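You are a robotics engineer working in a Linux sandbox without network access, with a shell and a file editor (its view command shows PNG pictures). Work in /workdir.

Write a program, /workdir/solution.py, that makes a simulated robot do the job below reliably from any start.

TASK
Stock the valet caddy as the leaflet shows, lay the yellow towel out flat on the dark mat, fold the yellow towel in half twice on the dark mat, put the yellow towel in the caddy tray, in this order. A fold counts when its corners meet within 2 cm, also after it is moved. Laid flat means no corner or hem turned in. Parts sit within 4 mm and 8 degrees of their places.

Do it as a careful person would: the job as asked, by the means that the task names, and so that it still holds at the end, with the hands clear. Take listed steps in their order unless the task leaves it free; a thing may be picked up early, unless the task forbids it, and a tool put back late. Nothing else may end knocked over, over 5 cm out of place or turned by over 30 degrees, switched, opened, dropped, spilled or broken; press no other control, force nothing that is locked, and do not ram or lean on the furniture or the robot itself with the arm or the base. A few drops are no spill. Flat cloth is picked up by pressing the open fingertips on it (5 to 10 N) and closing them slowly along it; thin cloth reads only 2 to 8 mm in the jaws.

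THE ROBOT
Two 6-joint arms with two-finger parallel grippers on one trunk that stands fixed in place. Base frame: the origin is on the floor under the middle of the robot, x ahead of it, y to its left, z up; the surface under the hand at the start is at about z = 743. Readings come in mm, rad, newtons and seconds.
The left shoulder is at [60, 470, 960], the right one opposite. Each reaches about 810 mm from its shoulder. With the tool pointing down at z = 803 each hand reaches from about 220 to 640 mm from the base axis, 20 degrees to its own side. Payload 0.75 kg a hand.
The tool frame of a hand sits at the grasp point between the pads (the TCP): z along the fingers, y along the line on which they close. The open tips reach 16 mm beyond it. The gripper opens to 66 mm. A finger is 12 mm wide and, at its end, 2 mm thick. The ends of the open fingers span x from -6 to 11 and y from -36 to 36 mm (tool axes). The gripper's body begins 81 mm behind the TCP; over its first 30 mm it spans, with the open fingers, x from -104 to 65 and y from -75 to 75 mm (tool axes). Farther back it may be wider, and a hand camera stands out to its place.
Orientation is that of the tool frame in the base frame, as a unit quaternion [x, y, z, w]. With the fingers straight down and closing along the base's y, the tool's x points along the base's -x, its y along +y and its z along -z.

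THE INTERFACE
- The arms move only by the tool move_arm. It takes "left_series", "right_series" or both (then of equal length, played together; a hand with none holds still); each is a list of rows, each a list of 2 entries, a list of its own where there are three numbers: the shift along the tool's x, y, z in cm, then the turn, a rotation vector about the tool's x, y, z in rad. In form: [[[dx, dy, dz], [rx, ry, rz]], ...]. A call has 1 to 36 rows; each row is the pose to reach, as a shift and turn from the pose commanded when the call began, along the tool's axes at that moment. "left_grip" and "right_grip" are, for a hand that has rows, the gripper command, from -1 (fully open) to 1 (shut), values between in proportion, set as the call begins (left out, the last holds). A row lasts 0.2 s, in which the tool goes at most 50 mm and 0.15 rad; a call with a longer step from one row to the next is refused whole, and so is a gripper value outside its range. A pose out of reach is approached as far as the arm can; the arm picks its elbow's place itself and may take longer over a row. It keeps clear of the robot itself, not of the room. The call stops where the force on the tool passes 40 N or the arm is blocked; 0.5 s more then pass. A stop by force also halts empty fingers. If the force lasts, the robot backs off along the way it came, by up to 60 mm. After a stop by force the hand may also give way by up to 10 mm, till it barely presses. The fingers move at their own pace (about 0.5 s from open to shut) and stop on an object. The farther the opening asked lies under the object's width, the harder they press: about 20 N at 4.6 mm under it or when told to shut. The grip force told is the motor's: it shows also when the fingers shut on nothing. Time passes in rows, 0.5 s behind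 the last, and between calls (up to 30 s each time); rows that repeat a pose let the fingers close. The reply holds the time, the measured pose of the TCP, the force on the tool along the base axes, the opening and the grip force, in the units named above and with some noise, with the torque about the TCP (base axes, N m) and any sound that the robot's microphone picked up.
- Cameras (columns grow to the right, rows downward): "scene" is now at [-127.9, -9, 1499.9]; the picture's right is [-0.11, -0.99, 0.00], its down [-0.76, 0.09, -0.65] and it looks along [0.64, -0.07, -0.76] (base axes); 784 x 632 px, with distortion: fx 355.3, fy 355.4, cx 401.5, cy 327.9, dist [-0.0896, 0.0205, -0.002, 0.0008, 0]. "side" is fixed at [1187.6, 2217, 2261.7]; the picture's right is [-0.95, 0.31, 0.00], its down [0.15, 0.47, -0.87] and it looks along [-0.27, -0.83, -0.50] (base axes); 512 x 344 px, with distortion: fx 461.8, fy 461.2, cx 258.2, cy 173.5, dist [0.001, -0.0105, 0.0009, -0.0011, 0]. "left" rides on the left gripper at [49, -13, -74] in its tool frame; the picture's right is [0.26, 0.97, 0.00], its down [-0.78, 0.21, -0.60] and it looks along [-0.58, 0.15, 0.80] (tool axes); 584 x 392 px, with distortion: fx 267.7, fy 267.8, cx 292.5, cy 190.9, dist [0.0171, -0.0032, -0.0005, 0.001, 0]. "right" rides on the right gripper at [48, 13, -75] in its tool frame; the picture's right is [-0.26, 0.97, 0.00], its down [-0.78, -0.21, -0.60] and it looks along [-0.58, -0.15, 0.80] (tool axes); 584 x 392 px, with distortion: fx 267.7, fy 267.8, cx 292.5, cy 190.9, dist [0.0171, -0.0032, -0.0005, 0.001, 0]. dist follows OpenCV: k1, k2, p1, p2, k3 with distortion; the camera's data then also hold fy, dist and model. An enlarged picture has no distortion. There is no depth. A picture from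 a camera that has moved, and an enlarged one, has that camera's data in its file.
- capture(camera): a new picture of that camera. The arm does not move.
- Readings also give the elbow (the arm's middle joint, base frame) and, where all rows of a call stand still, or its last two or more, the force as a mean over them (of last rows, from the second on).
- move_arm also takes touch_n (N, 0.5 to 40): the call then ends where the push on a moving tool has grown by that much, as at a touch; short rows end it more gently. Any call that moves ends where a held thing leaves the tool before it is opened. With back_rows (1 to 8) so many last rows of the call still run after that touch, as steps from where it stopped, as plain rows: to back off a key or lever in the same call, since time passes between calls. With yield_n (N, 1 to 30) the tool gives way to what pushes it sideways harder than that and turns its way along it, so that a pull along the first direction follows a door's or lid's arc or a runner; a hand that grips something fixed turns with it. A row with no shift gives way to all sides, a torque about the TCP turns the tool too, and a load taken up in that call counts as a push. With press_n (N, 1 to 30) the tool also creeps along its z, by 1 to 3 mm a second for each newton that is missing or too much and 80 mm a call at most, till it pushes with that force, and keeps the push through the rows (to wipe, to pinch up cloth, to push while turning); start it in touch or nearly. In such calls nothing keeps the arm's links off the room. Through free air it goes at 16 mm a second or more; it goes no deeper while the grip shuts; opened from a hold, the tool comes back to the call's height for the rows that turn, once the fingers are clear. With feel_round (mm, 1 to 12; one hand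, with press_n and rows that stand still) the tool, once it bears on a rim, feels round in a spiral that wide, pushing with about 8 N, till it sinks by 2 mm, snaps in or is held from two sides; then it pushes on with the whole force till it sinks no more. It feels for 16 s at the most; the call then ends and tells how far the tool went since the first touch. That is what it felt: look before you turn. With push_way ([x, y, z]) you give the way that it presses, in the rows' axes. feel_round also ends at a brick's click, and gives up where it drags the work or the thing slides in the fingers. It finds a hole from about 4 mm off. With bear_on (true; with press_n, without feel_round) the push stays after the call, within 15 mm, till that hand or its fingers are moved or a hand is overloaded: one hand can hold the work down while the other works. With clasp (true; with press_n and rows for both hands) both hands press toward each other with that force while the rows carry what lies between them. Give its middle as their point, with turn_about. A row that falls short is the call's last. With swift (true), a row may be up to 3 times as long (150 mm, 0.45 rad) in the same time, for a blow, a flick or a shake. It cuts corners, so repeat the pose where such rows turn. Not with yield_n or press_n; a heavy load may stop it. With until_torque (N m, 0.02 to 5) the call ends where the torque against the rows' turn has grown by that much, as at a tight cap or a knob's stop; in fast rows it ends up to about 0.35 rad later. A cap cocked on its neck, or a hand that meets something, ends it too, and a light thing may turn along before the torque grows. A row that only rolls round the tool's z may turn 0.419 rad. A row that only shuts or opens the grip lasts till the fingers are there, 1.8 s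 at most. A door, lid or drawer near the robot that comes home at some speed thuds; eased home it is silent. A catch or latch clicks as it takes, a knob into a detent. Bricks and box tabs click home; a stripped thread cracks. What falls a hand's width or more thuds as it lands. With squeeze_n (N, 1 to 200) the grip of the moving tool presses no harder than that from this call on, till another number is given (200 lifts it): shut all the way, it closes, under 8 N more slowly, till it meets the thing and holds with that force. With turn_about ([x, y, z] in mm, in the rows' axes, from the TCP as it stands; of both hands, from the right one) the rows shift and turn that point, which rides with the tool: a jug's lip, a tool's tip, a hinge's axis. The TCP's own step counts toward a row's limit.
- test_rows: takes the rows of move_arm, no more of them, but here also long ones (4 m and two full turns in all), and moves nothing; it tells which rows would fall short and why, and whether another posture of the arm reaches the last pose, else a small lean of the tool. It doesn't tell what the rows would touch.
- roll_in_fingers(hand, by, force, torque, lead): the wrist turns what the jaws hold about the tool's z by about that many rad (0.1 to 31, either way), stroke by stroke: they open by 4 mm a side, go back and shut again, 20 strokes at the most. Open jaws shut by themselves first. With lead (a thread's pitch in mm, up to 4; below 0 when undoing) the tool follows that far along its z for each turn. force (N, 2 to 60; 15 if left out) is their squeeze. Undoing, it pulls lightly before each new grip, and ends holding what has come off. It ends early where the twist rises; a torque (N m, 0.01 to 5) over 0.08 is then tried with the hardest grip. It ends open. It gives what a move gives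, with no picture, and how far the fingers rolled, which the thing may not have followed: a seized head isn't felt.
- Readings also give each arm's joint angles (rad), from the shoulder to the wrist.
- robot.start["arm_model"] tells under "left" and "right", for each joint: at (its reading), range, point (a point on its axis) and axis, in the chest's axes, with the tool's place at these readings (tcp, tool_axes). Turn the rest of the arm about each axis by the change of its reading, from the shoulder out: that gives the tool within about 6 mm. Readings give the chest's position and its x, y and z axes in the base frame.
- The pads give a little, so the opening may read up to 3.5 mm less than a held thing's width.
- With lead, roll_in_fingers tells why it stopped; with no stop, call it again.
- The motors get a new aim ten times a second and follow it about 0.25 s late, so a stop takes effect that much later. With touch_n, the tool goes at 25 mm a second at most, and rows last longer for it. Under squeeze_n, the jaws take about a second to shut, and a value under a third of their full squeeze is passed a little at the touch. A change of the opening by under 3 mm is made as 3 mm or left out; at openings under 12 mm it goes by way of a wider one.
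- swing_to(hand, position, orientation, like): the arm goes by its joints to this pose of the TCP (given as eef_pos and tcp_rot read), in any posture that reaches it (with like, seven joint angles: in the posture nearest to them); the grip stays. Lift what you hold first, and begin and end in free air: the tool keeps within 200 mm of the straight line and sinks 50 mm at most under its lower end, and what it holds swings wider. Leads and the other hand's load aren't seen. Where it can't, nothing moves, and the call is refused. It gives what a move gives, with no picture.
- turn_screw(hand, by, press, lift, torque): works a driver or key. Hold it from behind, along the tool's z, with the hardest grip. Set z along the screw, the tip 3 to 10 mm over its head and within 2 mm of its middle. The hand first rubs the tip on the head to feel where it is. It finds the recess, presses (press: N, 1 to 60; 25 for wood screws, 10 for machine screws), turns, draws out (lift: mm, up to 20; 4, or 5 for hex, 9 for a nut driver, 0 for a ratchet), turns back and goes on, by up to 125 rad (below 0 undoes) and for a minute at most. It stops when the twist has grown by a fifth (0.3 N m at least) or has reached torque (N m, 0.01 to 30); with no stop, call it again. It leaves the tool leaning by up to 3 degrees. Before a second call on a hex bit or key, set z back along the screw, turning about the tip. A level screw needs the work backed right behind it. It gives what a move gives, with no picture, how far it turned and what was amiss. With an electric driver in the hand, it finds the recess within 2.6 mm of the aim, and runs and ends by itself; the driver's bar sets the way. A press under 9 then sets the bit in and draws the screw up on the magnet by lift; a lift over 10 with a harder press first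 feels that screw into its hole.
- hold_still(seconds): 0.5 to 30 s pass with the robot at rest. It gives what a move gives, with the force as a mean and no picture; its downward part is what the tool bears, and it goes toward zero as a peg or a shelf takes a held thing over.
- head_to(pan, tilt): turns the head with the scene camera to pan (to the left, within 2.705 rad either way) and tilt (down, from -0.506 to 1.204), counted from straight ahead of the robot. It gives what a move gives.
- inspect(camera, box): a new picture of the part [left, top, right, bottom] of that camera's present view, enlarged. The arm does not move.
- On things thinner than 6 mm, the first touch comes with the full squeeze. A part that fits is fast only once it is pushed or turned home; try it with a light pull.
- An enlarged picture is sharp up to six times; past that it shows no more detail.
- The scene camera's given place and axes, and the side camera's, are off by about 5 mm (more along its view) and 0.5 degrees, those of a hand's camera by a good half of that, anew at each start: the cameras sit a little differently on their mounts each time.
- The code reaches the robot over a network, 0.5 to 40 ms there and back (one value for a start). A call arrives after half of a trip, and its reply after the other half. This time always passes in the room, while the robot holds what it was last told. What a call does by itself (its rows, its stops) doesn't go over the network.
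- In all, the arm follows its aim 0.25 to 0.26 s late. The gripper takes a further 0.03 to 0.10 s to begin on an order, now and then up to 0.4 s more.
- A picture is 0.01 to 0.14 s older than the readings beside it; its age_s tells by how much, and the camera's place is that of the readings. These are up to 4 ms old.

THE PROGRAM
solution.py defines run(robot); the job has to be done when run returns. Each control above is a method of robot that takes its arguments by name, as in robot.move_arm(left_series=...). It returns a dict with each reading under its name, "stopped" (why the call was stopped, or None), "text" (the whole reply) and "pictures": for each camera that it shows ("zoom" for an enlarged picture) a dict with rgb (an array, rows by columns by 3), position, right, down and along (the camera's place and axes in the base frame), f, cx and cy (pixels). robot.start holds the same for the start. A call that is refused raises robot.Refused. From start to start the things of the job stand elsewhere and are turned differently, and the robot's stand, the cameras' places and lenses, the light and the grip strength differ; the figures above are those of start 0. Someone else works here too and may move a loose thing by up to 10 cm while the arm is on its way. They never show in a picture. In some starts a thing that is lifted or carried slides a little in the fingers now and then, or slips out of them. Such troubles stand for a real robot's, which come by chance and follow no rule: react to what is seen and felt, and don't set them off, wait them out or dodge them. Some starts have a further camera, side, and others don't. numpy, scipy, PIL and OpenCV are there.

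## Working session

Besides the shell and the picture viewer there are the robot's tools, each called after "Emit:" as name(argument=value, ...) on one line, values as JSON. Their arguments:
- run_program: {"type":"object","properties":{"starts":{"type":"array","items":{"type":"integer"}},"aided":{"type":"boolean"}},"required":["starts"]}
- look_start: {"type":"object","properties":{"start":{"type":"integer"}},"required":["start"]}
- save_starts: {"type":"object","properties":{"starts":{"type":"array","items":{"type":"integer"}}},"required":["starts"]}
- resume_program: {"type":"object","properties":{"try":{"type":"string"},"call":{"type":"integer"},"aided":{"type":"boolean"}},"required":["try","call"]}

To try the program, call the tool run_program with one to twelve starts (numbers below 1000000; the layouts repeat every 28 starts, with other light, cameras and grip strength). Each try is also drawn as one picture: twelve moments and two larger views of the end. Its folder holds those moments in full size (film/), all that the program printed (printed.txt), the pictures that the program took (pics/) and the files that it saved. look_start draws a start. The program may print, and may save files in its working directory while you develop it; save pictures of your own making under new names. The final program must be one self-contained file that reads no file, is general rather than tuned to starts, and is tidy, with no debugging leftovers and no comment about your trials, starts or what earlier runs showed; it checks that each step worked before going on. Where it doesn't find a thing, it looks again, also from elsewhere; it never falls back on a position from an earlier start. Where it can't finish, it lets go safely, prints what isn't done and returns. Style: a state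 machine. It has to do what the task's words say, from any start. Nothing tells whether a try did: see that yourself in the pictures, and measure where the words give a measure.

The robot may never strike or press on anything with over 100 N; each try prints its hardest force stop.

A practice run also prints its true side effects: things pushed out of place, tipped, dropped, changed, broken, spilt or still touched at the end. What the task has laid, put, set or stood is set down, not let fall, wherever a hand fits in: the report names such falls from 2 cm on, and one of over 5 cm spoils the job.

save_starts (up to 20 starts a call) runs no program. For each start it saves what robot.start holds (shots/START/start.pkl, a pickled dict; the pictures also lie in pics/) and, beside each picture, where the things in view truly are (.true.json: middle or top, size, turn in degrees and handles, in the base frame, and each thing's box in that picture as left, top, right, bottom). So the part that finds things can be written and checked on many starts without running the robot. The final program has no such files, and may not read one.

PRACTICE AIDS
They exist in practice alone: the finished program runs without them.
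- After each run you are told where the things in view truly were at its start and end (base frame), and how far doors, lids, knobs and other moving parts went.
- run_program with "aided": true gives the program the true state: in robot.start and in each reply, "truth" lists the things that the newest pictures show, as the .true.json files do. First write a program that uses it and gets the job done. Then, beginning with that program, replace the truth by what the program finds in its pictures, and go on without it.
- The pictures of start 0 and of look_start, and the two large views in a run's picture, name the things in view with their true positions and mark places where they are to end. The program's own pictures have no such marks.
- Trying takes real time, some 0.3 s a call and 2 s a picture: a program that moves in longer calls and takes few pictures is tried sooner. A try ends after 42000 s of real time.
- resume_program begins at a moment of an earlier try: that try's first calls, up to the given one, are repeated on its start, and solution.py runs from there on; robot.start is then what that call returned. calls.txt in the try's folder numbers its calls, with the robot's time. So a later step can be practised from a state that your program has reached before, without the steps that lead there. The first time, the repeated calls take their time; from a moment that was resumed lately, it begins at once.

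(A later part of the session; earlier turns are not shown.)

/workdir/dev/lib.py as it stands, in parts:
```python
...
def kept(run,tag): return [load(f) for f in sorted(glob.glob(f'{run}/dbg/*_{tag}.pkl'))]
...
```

```bash
cd /workdir; cat src/10_geometry.py src/50_handling.py
```

```text
# ---------------------------------------------------------------- geometry

def turned(vector):
    """The rotation matrix of a rotation vector."""
    return cv2.Rodrigues(np.asarray(vector, float))[0]


def turn_of(matrix):
    """The rotation vector of a rotation matrix."""
    return Rotation.from_matrix(matrix).as_rotvec()


def length(vector):
    return np.linalg.norm(vector, axis=-1)


def unit(vector):
    vector = np.asarray(vector, float)
    return vector / (length(vector)[..., None] + 1e-9)


def wrap(angle):
    return (angle + math.pi) % (2 * math.pi) - math.pi


def bearing(vector):
    return math.atan2(vector[1], vector[0])


def heading(angle):
    return np.stack([np.cos(angle), np.sin(angle)], -1)


def across(vector):
    """A plane vector turned a quarter turn to the left."""
    vector = np.asarray(vector, float)
    return np.stack([-vector[..., 1], vector[..., 0]], -1)


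def at(xy, z):
    """Plane points raised to the height z."""
    xy = np.asarray(xy, float)[..., :2]
    return np.concatenate([xy, np.broadcast_to(z, xy.shape[:-1])[..., None]], -1)


@dataclass
class Frame:
    """A position and heading on the bench."""
    origin: np.ndarray
    yaw: float

    def world(self, local):
        local = np.asarray(local, float)
        x = heading(self.yaw)
        return self.origin + local[..., :1] * x + local[..., 1:2] * across(x)

    def local(self, world):
        x = heading(self.yaw)
        offset = np.asarray(world, float)[..., :2] - self.origin
        return np.stack([offset @ x, offset @ across(x)], -1)


@dataclass
class Place:
    """A tool pose: the TCP, the heading the hand camera looks in when the fingers point
    down, and the lean of the fingers from the vertical (direction times angle)."""
    point: np.ndarray
    yaw: float
    lean: np.ndarray = field(default_factory=lambda: np.zeros(2))

    @property
    def axes(self):
        tilt = turned([self.lean[1], -self.lean[0], 0.0])
        return tilt @ turned(self.yaw * UP) @ np.diag([-1.0, 1.0, -1.0])

    @property
    def tip(self):
        return self.point + TIP * self.axes[:, 2]

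    @property
    def tilt(self):
        return float(self.lean @ heading(self.yaw))

    def world(self, local):
        return self.point + np.asarray(local, float) @ self.axes.T

    def local(self, world):
        return (np.asarray(world, float) - self.point) @ self.axes

    def shifted(self, shift):
        return replace(self, point=self.point + shift)

    def at_height(self, z):
        return replace(self, point=at(self.point, z))

    def with_tip(self, tip):
        return self.shifted(tip - self.tip)

    def toward(self, other, share):
        return Place(self.point + share * (other.point - self.point),
                     self.yaw + share * (other.yaw - self.yaw),
                     self.lean + share * (other.lean - self.lean))


class View:
    """A picture with the place and lens of the camera that took it."""

    def __init__(self, picture):
        self.rgb = np.ascontiguousarray(picture["rgb"])
        self.origin = np.array(picture["position"], float)
        u, _, v = np.linalg.svd(np.array([picture["right"], picture["down"], picture["along"]]))
        self.axes = (u @ v).T
        self.lens = np.array([[picture["f"], 0, picture["cx"]],
                              [0, picture.get("fy", picture["f"]), picture["cy"]], [0, 0, 1.0]])
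        self.distortion = np.array(picture.get("dist", np.zeros(5)), float)
        self.size = np.array(self.rgb.shape[1::-1])
        self.free = np.ones(self.rgb.shape[:2], bool)       # not hidden by the fingers

    def project(self, points):
        local = (np.asarray(points, float) - self.origin) @ self.axes
        depth = np.maximum(local[..., 2], 1e-3)
        x, y = local[..., 0] / depth, local[..., 1] / depth
        square = np.minimum(x * x + y * y, 4.0)
        k1, k2, p1, p2, k3 = self.distortion
        gain = 1 + square * (k1 + square * (k2 + square * k3))
        x, y = np.clip(x, -9, 9), np.clip(y, -9, 9)
        u = x * gain + 2 * p1 * x * y + p2 * (square + 2 * x * x)
        v = y * gain + 2 * p2 * x * y + p1 * (square + 2 * y * y)
        return np.stack([u, v], -1) * self.lens.diagonal()[:2] + self.lens[:2, 2]

    def sight(self, pixels):
        """The directions of pixels in the camera's own axes."""
        pixels = np.asarray(pixels, float)
        flat = cv2.undistortPoints(pixels.reshape(-1, 1, 2), self.lens, self.distortion)
        return at(flat.reshape(pixels.shape), 1.0)

    def on_level(self, pixels, z):
        rays = self.sight(pixels) @ self.axes.T
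        return self.origin + rays * ((z - self.origin[2]) / np.minimum(rays[..., 2:], -1e-3))

    def sample(self, image, points, outside=0.0):
        return pick(image, self.project(points), outside)

    def behind(self, bodies):
        """A copy in which convex bodies, each given by points, hide a part of the picture."""
        hidden = np.zeros(self.free.shape, np.uint8)
        for points in bodies:
            pixels = self.project(points).clip(-5000, 5000).round().astype(np.int32)
            cv2.fillConvexPoly(hidden, cv2.convexHull(pixels), 1)
        view = copy.copy(self)
        view.free = self.free & ~grown(hidden, 0.02 * self.lens[0, 0])
        return view

    def sees(self, points):
        return self.sample(self.free.astype(np.float32), points) > 0.99


def pick(image, pixels, outside=0.0):
    """The values of an image at fractional pixels."""
    image = np.asarray(image, np.float32)
    flat = np.asarray(pixels, np.float32).reshape(-1, 2)
    count = len(flat)
    grid = np.resize(flat, (count // 1024 + 1, 1024, 2)) if count else np.zeros((1, 1, 2), np.float32)
    values = cv2.remap(image, grid, None, cv2.INTER_LINEAR, borderValue=(outside,) * 4)
    return values.reshape(-1, *image.shape[2:])[:count].reshape(pixels.shape[:-1] + image.shape[2:])


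def blurred(image, sigma):
    return cv2.GaussianBlur(np.asarray(image, np.float32), (0, 0), sigma)


def disc(radius):
    return cv2.getStructuringElement(cv2.MORPH_ELLIPSE, (2 * int(radius) + 1,) * 2)


def grown(mask, radius):
    return cv2.dilate(mask.astype(np.uint8), disc(radius)) > 0


def shrunk(mask, radius):
    return cv2.erode(mask.astype(np.uint8), disc(radius)) > 0


# ---------------------------------------------------------------- handling the parts

HOVER_Z = 905.0     # the open fingers clear the bottles


def hand_points(opening):
    """Points on the fingers, the camera and the gripper's body, in the tool's axes."""
    points = []
    for (z0, xs0, ys0), (z1, xs1, ys1) in zip(FINGER_SECTIONS, FINGER_SECTIONS[1:]):
        for share in np.linspace(0, 1, 5):
            xs, ys = (np.add(a, share * np.subtract(b, a)) for a, b in ((xs0, xs1), (ys0, ys1)))
            points += [[x, side * (opening / 2 + y), z0 + share * (z1 - z0)] for side in (1, -1)
                       for x in np.linspace(*xs, 3) for y in np.linspace(*ys, 3)]
    points += [[x, y, -62] for x in (35, 55, 75) for y in (-35, 0, 35)]
    points += [[x, y, -81] for x in np.linspace(-104, 65, 9) for y in np.linspace(-75, 75, 7)]
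    return np.array(points + [[-104, y, z] for y in (-25, 0, 25) for z in (-105, -130, -150)])


def clearance(place, opening, standing):
    """How far the hand at a place stays from the robot's deck and the standing parts."""
    points, body = place.world(hand_points(opening)), place.world(BODY_POINTS)
    gaps = [np.maximum(body[:, 0] - DECK_X, body[:, 2] - DECK_Z) - 10]
    for shape, foot in standing:
        apart, above = length(points[:, :2] - foot[:2]), points[:, 2] - foot[2]
        gaps += [np.maximum(apart - shape.radius, above - shape.height + shape.cap),
                 np.maximum(apart - shape.top_radius, above - shape.height)]
    return np.concatenate(gaps).min()


@dataclass
class Load:
    """How an upright part sits in the fingers: its foot in the tool's axes, and how far the
    tool leans along its heading."""
    part: Part
    foot: np.ndarray
    pitch: float

    @classmethod
    def planned(cls, part, pitch):
        return cls(part, part.shape.grip * np.array([math.sin(pitch), 0.0, math.cos(pitch)]), pitch)

    @property
    def shape(self):
        return self.part.shape

    @property
    def axis(self):
        return -np.array([math.sin(self.pitch), 0.0, math.cos(self.pitch)])

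    @property
    def opening(self):
        return 2 * self.shape.radius + 11

    def place(self, foot, yaw):
        """The tool's place with the part upright on this foot."""
        place = Place(np.zeros(3), yaw, self.pitch * heading(yaw))
        return place.shifted(foot - place.world(self.foot))


def ranked_grips(arm, loads, foot, standing):
    """Pairs of load and tool place for a part standing on this foot, the best first."""
    found = []
    for load, roll in itertools.product(loads, np.arange(-2.6, 2.61, 0.13)):
        place = load.place(foot, arm.azimuth(foot) + roll)
        gap = clearance(place, load.opening, standing)
        found.append((min(gap, 8) + 0.3 * min(gap, 25) - 20 * abs(load.pitch) - 0.7 * abs(roll), load, place))
    spare = at(10 * heading(arm.azimuth(foot)), 50.0)
    for _, load, place in sorted(found, key=lambda entry: -entry[0]):
        if arm.reaches(place, place.shifted(spare)):
            yield load, place


def best_grip(rig, arm, loads, foot, standing):
    for load, place in itertools.islice(ranked_grips(arm, loads, foot, standing), 60):
        if foot[0] > DECK_X + 90 or rig.allows(arm, place.shifted([-4.0, 0.0, 0.0])):
            trace('  grip gap', clearance(place, load.opening, standing), 'pitch', load.pitch, 'roll', place.yaw - arm.azimuth(foot))  # dev
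            return load, place
    raise Trouble(f"the {arm.name} hand does not reach {np.round(foot)}")


def grips(part):
    return [Load.planned(part, pitch) for pitch in (0.0, 0.12, -0.12, 0.25, -0.25, 0.4, -0.4)]


def measure_held(view, tool, load, play):
    """The load as the hand's picture shows it, however far it has slid along its axis and
    within some play across it; None if the part's edges do not show."""
    def changed(values, slide):
        foot = load.foot - (slide + values[3]) * load.axis + [values[0], values[2], 0.0]
        return replace(load, foot=foot, pitch=load.pitch + (values[0] - values[1]) / load.shape.height)

    def edges(moved):
        return part_edges(load.shape, tool.world(moved.foot), tool.axes @ moved.axis, view.origin)

    spans = [play, 2.5, play / 3, 3.5]
    fits = [(*fit_edges(view, lambda values: edges(changed(values, slide)), spans, load.part.colour), slide)
            for slide in (0, 6, -6, 12, 18, 24, 30, 36)]
    values, contrast, slide = max(fits, key=lambda fit: fit[1] * (1 - 0.005 * abs(fit[2])))
    trace('  held', values, slide, contrast)  # dev
    return replace(changed(values, slide), pitch=load.pitch) if contrast > 0.2 else None


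def felt_load(arm):
    """The load as the fingers' opening tells it: as it was, slid down to its cap, or gone."""
    load, shape = arm.load, arm.load.shape
    if abs(arm.width - 2 * shape.radius) < 7:
        return load
    if abs(arm.width - 2 * shape.top_radius) < 6:
        slide = max(shape.height - shape.cap + load.foot @ load.axis, 0.0)
        return replace(load, foot=load.foot - slide * load.axis)
    return None


def feel_load(arm):
    arm.load = felt_load(arm)
    if arm.load is None:
        raise Trouble("a part is not in the fingers")


def check_load(rig, arm, play=1.2):
    """Makes sure that the part is still in the fingers, and takes in how it sits there."""
    feel_load(arm)
    view = rig.look(arm)
    keep('held', view, tool=arm.place, load=(arm.load.foot, arm.load.pitch, arm.load.shape.height), part=arm.load.part.name)  # dev
    arm.load = measure_held(view, arm.place, arm.load, play) or arm.load
    return view


def pick_up(rig, arm, part, foot, loads, standing):
    """Takes an upright part, after a close look for it, and lifts it a little."""
    for _ in range(3):
        load, place = best_grip(rig, arm, loads, foot, standing)
        hover = arm.within_reach(place.at_height(HOVER_Z))
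        rig.travel(arm, hover, height=HOVER_Z + 30, opening=load.opening, pause=2)
        view = rig.look(arm)
        xy, sure = find_parts([view], [part], foot[:2] - 110, foot[:2] + 110)[part]
        keep('hover', view, part=part.name, foot=foot)  # dev
        least = 0.18 if length(xy - foot[:2]) < 10 else 0.35
        seen = measure_standing(view, part, at(xy, foot[2])) if sure > least else None
        trace(part.colour, 'seen', sure, xy - foot[:2], None if seen is None else seen - foot)  # dev
        if seen is None:
            break
        moved, foot = length(seen - foot), seen
        if moved < 15:
            return grasp(rig, arm, load, foot, place.yaw)
    raise Trouble(f"the {part.name} is not where it was")


def grasp(rig, arm, load, foot, yaw):
    place = load.place(foot, yaw)
    above = place.at_height(foot[2] + load.shape.height + TIP + 10)
    rig.go({arm: above}, speed=80, pause=3)
    rig.settle(arm, above, within=2.0)
    if rig.move({arm: place}, touch_n=14, pause=2) and arm.place.point[2] > place.point[2] + 8:
        rig.go({arm: above}, speed=80)
        raise Trouble("the fingers met something on the way down")
    rig.settle(arm, place, within=2.0, tries=2)
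    rig.stay([arm], 3, opening=0.0)
    up = UP @ arm.place.axes
    arm.load = Load(load.part, arm.place.local(foot) * [1, 0, 1], math.atan2(-up[0], -up[2]))
    trace('  shut', arm.width, arm.place.local(foot), up * 1000)  # dev
    rig.move({arm: arm.load.place(foot + 25 * UP, yaw)}, speed=80, pause=1)
    check_load(rig, arm, play=4.0)


def carry(rig, arm, foot, yaw, standing, lowest=BENCH_Z + 25):
    """Brings the held part's foot to a point, as low as the standing parts allow."""
    load, here = arm.load, arm.place
    start = here.world(load.foot)
    shares = np.linspace(0, 1, 40)
    track = start + shares[:, None] * (foot - start)
    level = max(lowest, start[2], foot[2])
    for level in np.arange(level, BENCH_Z + 165, 15):
        places = [load.place(at(point, level), here.yaw + share * (yaw - here.yaw))
                  for point, share in zip(track, shares)]
        if (all(clearance(place, arm.width, standing) > 25 for place in places)
                and np.all(track[:, 0] > DECK_X + load.shape.radius + 20)
                and all(level > other[2] + shape.height + 22
                        or length(track[:, :2] - other[:2]).min() > shape.radius + load.shape.radius + 25
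                        for shape, other in standing)):
            break
    path = [arm.within_reach(load.place(at(start, level), here.yaw)),
            arm.within_reach(load.place(at(foot, level), yaw)), load.place(foot, yaw)]
    trace('  carry at', level)  # dev
    for goal, speed in zip(path, (100, 180, 80)):
        goal = goal.shifted(goal.axes @ (load.foot - arm.load.foot))
        if length(goal.point - arm.place.point) > 6:
            stopped = rig.move({arm: goal}, speed=speed, pause=2)
            feel_load(arm)
            if stopped:
                raise Trouble(f"a carry ended early: {stopped}")


def release(rig, arm):
    """Opens a little and draws the fingers straight up off the part."""
    load, arm.load = arm.load, None
    rig.stay([arm], 3, opening=load.opening - 2)
    here = arm.place
    rise = here.world(load.foot)[2] + load.shape.height + TIP + 15 - here.point[2]
    rig.go({arm: here.shifted(0.4 * rise * UP)}, speed=50)
    rig.go({arm: arm.within_reach(here.shifted(rise * UP))}, speed=100)
    rig.go({arm: arm.within_reach(here.at_height(HOVER_Z + 30))})


def set_down(rig, arm, spot, standing):
    """Stands the held part on a spot and lets go; returns its foot."""
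    yaw = best_grip(rig, arm, [arm.load], spot, standing)[1].yaw
    carry(rig, arm, spot + 30 * UP, yaw, standing)
    check_load(rig, arm)
    rig.go({arm: arm.load.place(spot + 10 * UP, yaw)}, speed=50, pause=1)
    for _ in range(3):
        rig.move({arm: arm.load.place(spot - 3 * UP, yaw)}, touch_n=12, pause=2)
        foot = arm.place.world(arm.load.foot)
        trace('  set', foot - spot, arm.force)  # dev
        if foot[2] < spot[2] + 3:
            break
    release(rig, arm)
    return at(foot, spot[2])


def sink_into(rig, arm, hole, yaw):
    """Lowers the held part into a hole; tells whether it went in and down to the bottom."""
    load, rim = arm.load, at(hole, BLOCK_Z)
    for height in (12, 6):
        rig.go({arm: load.place(rim + height * UP, yaw)}, speed=40, pause=3)
    rig.settle(arm, load.place(rim + 6 * UP, yaw), load.foot, within=0.8, tries=4)
    here = arm.place
    stopped = rig.move({arm: here.shifted(rim - 9 * UP - here.world(load.foot))}, touch_n=14, pause=2)
    trace('  enter', bool(stopped), arm.place.world(load.foot) - rim, arm.force)  # dev
    if arm.place.world(load.foot)[2] > BLOCK_Z - 4.5:
        return False
    for _ in range(3):
        stopped = rig.move({arm: load.place(at(hole, HOLE_Z), yaw)}, touch_n=14, pause=2)
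        trace('  sink', bool(stopped), arm.place.world(load.foot) - rim, arm.force)  # dev
        if arm.place.world(load.foot)[2] < HOLE_Z + 6:
            break
    return arm.place.world(load.foot)[2] < HOLE_Z + 14
```

```bash
cd /workdir; cat dev/mock.py | cut -c1-260; cat dev/edit.py dev/build.py
```

```text
"""kinematic dry run: reach, clearances and exceptions only"""
from lib import *
import lib
S0=start(0)
class MockRig(Rig):
    def __init__(s):
        super().__init__(FakeRobot(S0)); s.polys=[]; s.maxlean=0; s.taut=1e9; s.standing=[]; s.worst={}; s.state=''
        for a in s.arms: a.width=66.
        s.pic={a:S0['pictures'][a.name] for a in s.arms}; s.eyes={a:a.eye(View(s.pic[a])) for a in s.arms}
    def note(s,kind,v,info):
        k=(kind,s.state)
        if v<s.worst.get(k,(1e9,))[0]: s.worst[k]=(round(float(v)),info)
    def move(s,paths,speed=200.,opening=None,pause=0,**o):
        paths={a:p if isinstance(p,list) else [p] for a,p in paths.items()}
        ways=s._steps(paths,speed); now={a:a.place for a in s.arms}; s._keep_apart(ways)
        for ps in zip(*ways.values()):
            P={**now,**dict(zip(ways,ps))}; s.note('hands',hands_apart(*P.values()),[(np.round(p.tip).tolist(),round(float(p.yaw),2),np.round(p.lean,2).tolist()) for p in P.values()])
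        for a,steps in ways.items():
            if opening is not None: a.width=max(opening,2.5)
            pl=[a.solve(q,slack=0.1) for q in steps]
            if any(j is None for j in pl): raise Trouble(f'way out of {a.name} reach {[(np.round(q.tip),q.yaw,q.lean) for q,j in zip(steps,pl) if j is None][0]}')
            for q in steps:
                info=(a.name,np.round(q.tip).tolist(),round(float(q.yaw),2),np.round(q.lean,2).tolist())
                if q.point[2]<900:
                    P=q.world(np.vstack([hand_points(a.width),BODY_POINTS]))
                    s.note('floor',q.world(np.vstack([BODY_POINTS,*[o[4:] for o in a.finger_outlines()]]))[:,2].min()-MAT_Z,info)
                    s.note('deck',np.maximum(P[:,0]-DECK_X,P[:,2]-DECK_Z).min(),info)
                    if q.point[1]<-50: s.note('parts',min(np.maximum(length(P[:,:2]-f[:2])-r,P[:,2]-f[2]-h).min() for sh,f in s.standing for r,h in ((sh.radius,sh.height-sh.cap),(sh.top_radius,sh.height))),info)
            a.joints=pl[-1]; a.told_point,a.told_axes,_=a.forward(a.joints)
            s.maxlean=max(s.maxlean,*[length(q.lean) for q in steps])
        pull=max(0,span(s)-s.taut)*0.6; w=unit(s.right.place.tip-s.left.place.tip); s.left.force=pull*w; s.right.force=-pull*w
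    def stay(s,arms,rows=1,opening=None,**o):
        for a in arms:
            if opening is not None: a.width=max(opening,2.5)
    def press(s,shifts,force,rows,opening=None,**o):
        s.move({a:a.place.shifted(at(v,0.)) for a,v in shifts.items()},opening=opening)
        for a in shifts: a.force=np.array([0,0,9.])
    def wait(s,t): pass
    def enlarge(s,a,v,*p): return v
    def allows(s,a,p): return True
    def look(s,a):
        v=View(s.pic[a]); v.origin,v.axes=a.camera(a.joints,s.eyes[a],a.offsets,a.mount); v.rgb=np.full_like(v.rgb,70)
        for P in s.polys:
            P=np.array(P,float); Q=np.vstack([np.linspace(p,q,20) for p,q in zip(P,np.roll(P,-1,0))])
            cv2.fillPoly(v.rgb,[(v.project(at(Q,CLOTH_Z)).clip(-3000,3000)*8).astype(np.int32)],(220,190,40),cv2.LINE_AA,3)
        return v.behind([a.place.world(o) for o in a.finger_outlines()])
LAYOUTS=pickle.load(open('/workdir/dev/layouts.pkl','rb'))
def make(n):
    mat,c,yaw=LAYOUTS[n]
    job=Job(FakeRobot(S0)); job.rig=MockRig(); job.mat=Frame(np.array(mat,float),0.); job.caddy=Frame(np.array(c),yaw)
    job.layout=dict(zip(PARTS,np.vstack(list(HOLES.values())))); job.seated=list(PARTS); job.rig.standing=job.standing(); job.visits=Counter()
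    return job
def sub(path,*pairs):
    s=open(path).read()
    for a,b in pairs:
        assert s.count(a)==1,(path,a,s.count(a))
        s=s.replace(a,b)
    open(path,'w').write(s)
def between(path,first,last,text):
    s=open(path).read(); a=s.index(first); b=s.index(last,a) if last else len(s)
    open(path,'w').write(s[:a]+text+s[b:])
def cut(path,a,b,new=''):
    s=open(path).read(); i=s.index(a); j=s.index(b,i); open(path,'w').write(s[:i]+new+s[j:])
C='/workdir/src/70_cloth.py'; J='/workdir/src/90_towel_job.py'; T='/workdir/src/60_towel.py'; S='/workdir/src/80_stock.py'; A='/workdir/src/20_arm.py'
"""build.py [exp.py|final]  -> /workdir/solution.py"""
import sys,glob,re
mode=sys.argv[1]
src=''.join(open(f).read() for f in sorted(glob.glob('/workdir/src/*.py')))
if mode=='final':
    src='\n'.join(l for l in src.split('\n') if not l.rstrip().endswith('# dev')).rstrip()+'\n'
else:
    src+='\n'+open('/workdir/dev/hooks.py').read()+'\n'+open(mode).read()
compile(src,'solution.py','exec')
open('/workdir/solution.py','w').write(src)
```

```bash
cd /workdir/dev; cat > simm.py <<'EOF'
import numpy as np, itertools
rng=np.random.default_rng(0)
S=np.arange(-60.,61.)
bell=lambda x,s:(1+(x/s)**2/4)**-2.5
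def run(mean,sd,aim,tol,P,most):
    true=mean+sd*rng.standard_t(4,2)*.85; under=np.zeros(2); odds=bell(S-mean[:,None],9.)
    see=lambda:under+true.clip(0)+rng.normal(0,1,2)+(rng.random(2)<.08)*rng.normal(0,4,2)
    last=see()
    for n in range(most+1):
        cum=np.cumsum(odds,1)/odds.sum(1)[:,None]
        lo,mid,hi=(S[(cum>q).argmax(1)] for q in (P['q'],.5,1-P['q']))
        ok=(lo>=aim-tol)&(hi<=aim+tol)
        if ok.all() or n==most: break
        unsure=hi-lo>P['w']
        d=np.where(unsure&~ok,np.where(mid<0,np.maximum(aim,P['x'])-mid,np.minimum(aim,-P['x'])-mid),aim-mid).clip(-22,22)
        m=(d*rng.normal(1,.12)+rng.normal(0,3,2))*(rng.random()>.07)
        if rng.random()<.05: under=under+.3*d; m=m-.3*d
        true=true+m; now=see()
        for a in range(2): odds[a]=odds[a]@(bell(S-S[:,None]-d[a],P['m'])*bell(S.clip(0)-S[:,None].clip(0)-(now-last)[a],1.5))
        last=now
    return n,ok.all(),*(true-aim)
for name,mean,sd,aim in (('far',[-6,0],10,[5,-1]),('near',[-4,-5],11,[1,-4]),('mat',[-3,-8],8,[1,-2]),('tray',[-12,-1],8,[-3,-3])):
    for q,w,x,tol,m in ((.15,12,4,7,3),(.15,12,6,7,3),(.15,10,5,7,3),(.2,10,5,6,3),(.15,12,5,8,3),(.15,14,5,8,3),(.15,12,5,10,3)):
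        R=np.array([run(np.array(mean,float),sd,np.array(aim,float),tol,dict(q=q,w=w,x=x,m=m),7) for _ in range(400)],float)
        e=np.hypot(R[:,2],R[:,3]); print(name,q,w,x,tol,'n %.1f ok %.2f'%(R[:,0].mean(),R[:,1].mean()),'bias',np.median(R[:,2:],0).round(1),'e50/90/97',np.percentile(e,[50,90,97]).round(1))
EOF
python3 simm.py
```

```text
far 0.15 12 4 7 n 5.6 ok 0.60 bias [-0.3  0.8] e50/90/97 [ 5.8 15.  24. ]
far 0.15 12 6 7 n 5.3 ok 0.68 bias [-0.9  0.3] e50/90/97 [ 5.9 16.3 26.1]
far 0.15 10 5 7 n 5.3 ok 0.72 bias [-0.2  0.5] e50/90/97 [ 6.2 16.6 24. ]
far 0.2 10 5 6 n 5.2 ok 0.71 bias [-0.3  0.3] e50/90/97 [ 5.9 15.9 27.2]
far 0.15 12 5 8 n 4.8 ok 0.82 bias [-0.5  0.6] e50/90/97 [ 6.  14.3 24.7]
far 0.15 14 5 8 n 4.9 ok 0.74 bias [-0.4  1.4] e50/90/97 [ 6.2 17.3 26.8]
far 0.15 12 5 10 n 3.9 ok 0.95 bias [-0.2  1.6] e50/90/97 [ 6.4 16.3 25.3]
near 0.15 12 4 7 n 5.5 ok 0.61 bias [-0.   0.7] e50/90/97 [ 5.9 15.8 30.2]
near 0.15 12 6 7 n 5.3 ok 0.60 bias [-0.1  0.5] e50/90/97 [ 7.5 19.6 29. ]
near 0.15 10 5 7 n 5.2 ok 0.72 bias [0.7 0.8] e50/90/97 [ 6.7 17.9 26.2]
near 0.2 10 5 6 n 5.1 ok 0.64 bias [0.6 0.1] e50/90/97 [ 6.8 18.2 25.8]
near 0.15 12 5 8 n 4.5 ok 0.85 bias [0.1 0.4] e50/90/97 [ 6.8 15.7 23. ]
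near 0.15 14 5 8 n 4.7 ok 0.76 bias [-0.1  0.5] e50/90/97 [ 7.4 18.6 30.7]
near 0.15 12 5 10 n 3.5 ok 0.96 bias [0.5 0.2] e50/90/97 [ 6.9 20.5 34.7]
mat 0.15 12 4 7 n 5.3 ok 0.66 bias [0.1 0.8] e50/90/97 [ 6.3 15.1 25.1]
mat 0.15 12 6 7 n 5.3 ok 0.65 bias [0.2 0.5] e50/90/97 [ 6.  15.6 23.7]
mat 0.15 10 5 7 n 4.9 ok 0.76 bias [-0.3  0.1] e50/90/97 [ 6.  14.6 21.9]
mat 0.2 10 5 6 n 5.1 ok 0.69 bias [-0.5  0.3] e50/90/97 [ 6.2 15.2 19.5]
mat 0.15 12 5 8 n 4.3 ok 0.86 bias [-0.2  0.2] e50/90/97 [ 6.2 14.5 21.3]
mat 0.15 14 5 8 n 4.8 ok 0.78 bias [0.  0.3] e50/90/97 [ 6.5 16.9 24.7]
mat 0.15 12 5 10 n 3.4 ok 0.96 bias [0.  0.3] e50/90/97 [ 6.7 14.8 21.8]
tray 0.15 12 4 7 n 5.3 ok 0.62 bias [0.2 0. ] e50/90/97 [ 6.4 14.3 20.5]
tray 0.15 12 6 7 n 5.0 ok 0.68 bias [0.4 0.6] e50/90/97 [ 6.6 13.9 20.8]
tray 0.15 10 5 7 n 4.9 ok 0.80 bias [-0.   0.3] e50/90/97 [ 6.3 15.1 23. ]
tray 0.2 10 5 6 n 4.7 ok 0.73 bias [0.2 0.1] e50/90/97 [ 6.1 15.4 25.4]
tray 0.15 12 5 8 n 4.3 ok 0.88 bias [ 0.3 -0.2] e50/90/97 [ 6.4 14.8 23.2]
tray 0.15 14 5 8 n 4.6 ok 0.77 bias [ 1.1 -0.2] e50/90/97 [ 6.7 17.5 23.1]
tray 0.15 12 5 10 n 3.2 ok 0.98 bias [ 0.5 -0.1] e50/90/97 [ 7.  14.9 23.7]
```

```bash
cd /workdir/dev; grep -n "def kept" -A12 lib.py | head -30; cat > v1.py <<'EOF'
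from lib import *
ims=[]
for s in (309,312,318,332):
    K=kept(f'/workdir/runs/114_start{s}','pressing')
    for k in K[:1]+K[-1:]: ims.append(k['obj'].rgb)
ims=ims[:6]
im=np.vstack([np.hstack(ims[i:i+2]) for i in (0,2,4)]); cv2.imwrite('/workdir/view/a.png',im[...,::-1])
EOF
python3 v1.py
```

```text
19:def kept(run,tag): return [load(f) for f in sorted(glob.glob(f'{run}/dbg/*_{tag}.pkl'))]
20-def calls(run):
21-    out=[]; f=open(run+'/calls.pkl','rb')
22-    while True:
23-        try: out.append(pickle.load(f))
24-        except Exception: return out
25-def runs(n): return sorted(glob.glob(f'/workdir/runs/{n:03d}_*'),key=lambda r:int(r.split('start')[-1].split('_')[0]) if r.split('start')[-1].split('_')[0].isdigit() else 0)
26-class FakeRobot:
27-    def __init__(s,st): s.start=st
```

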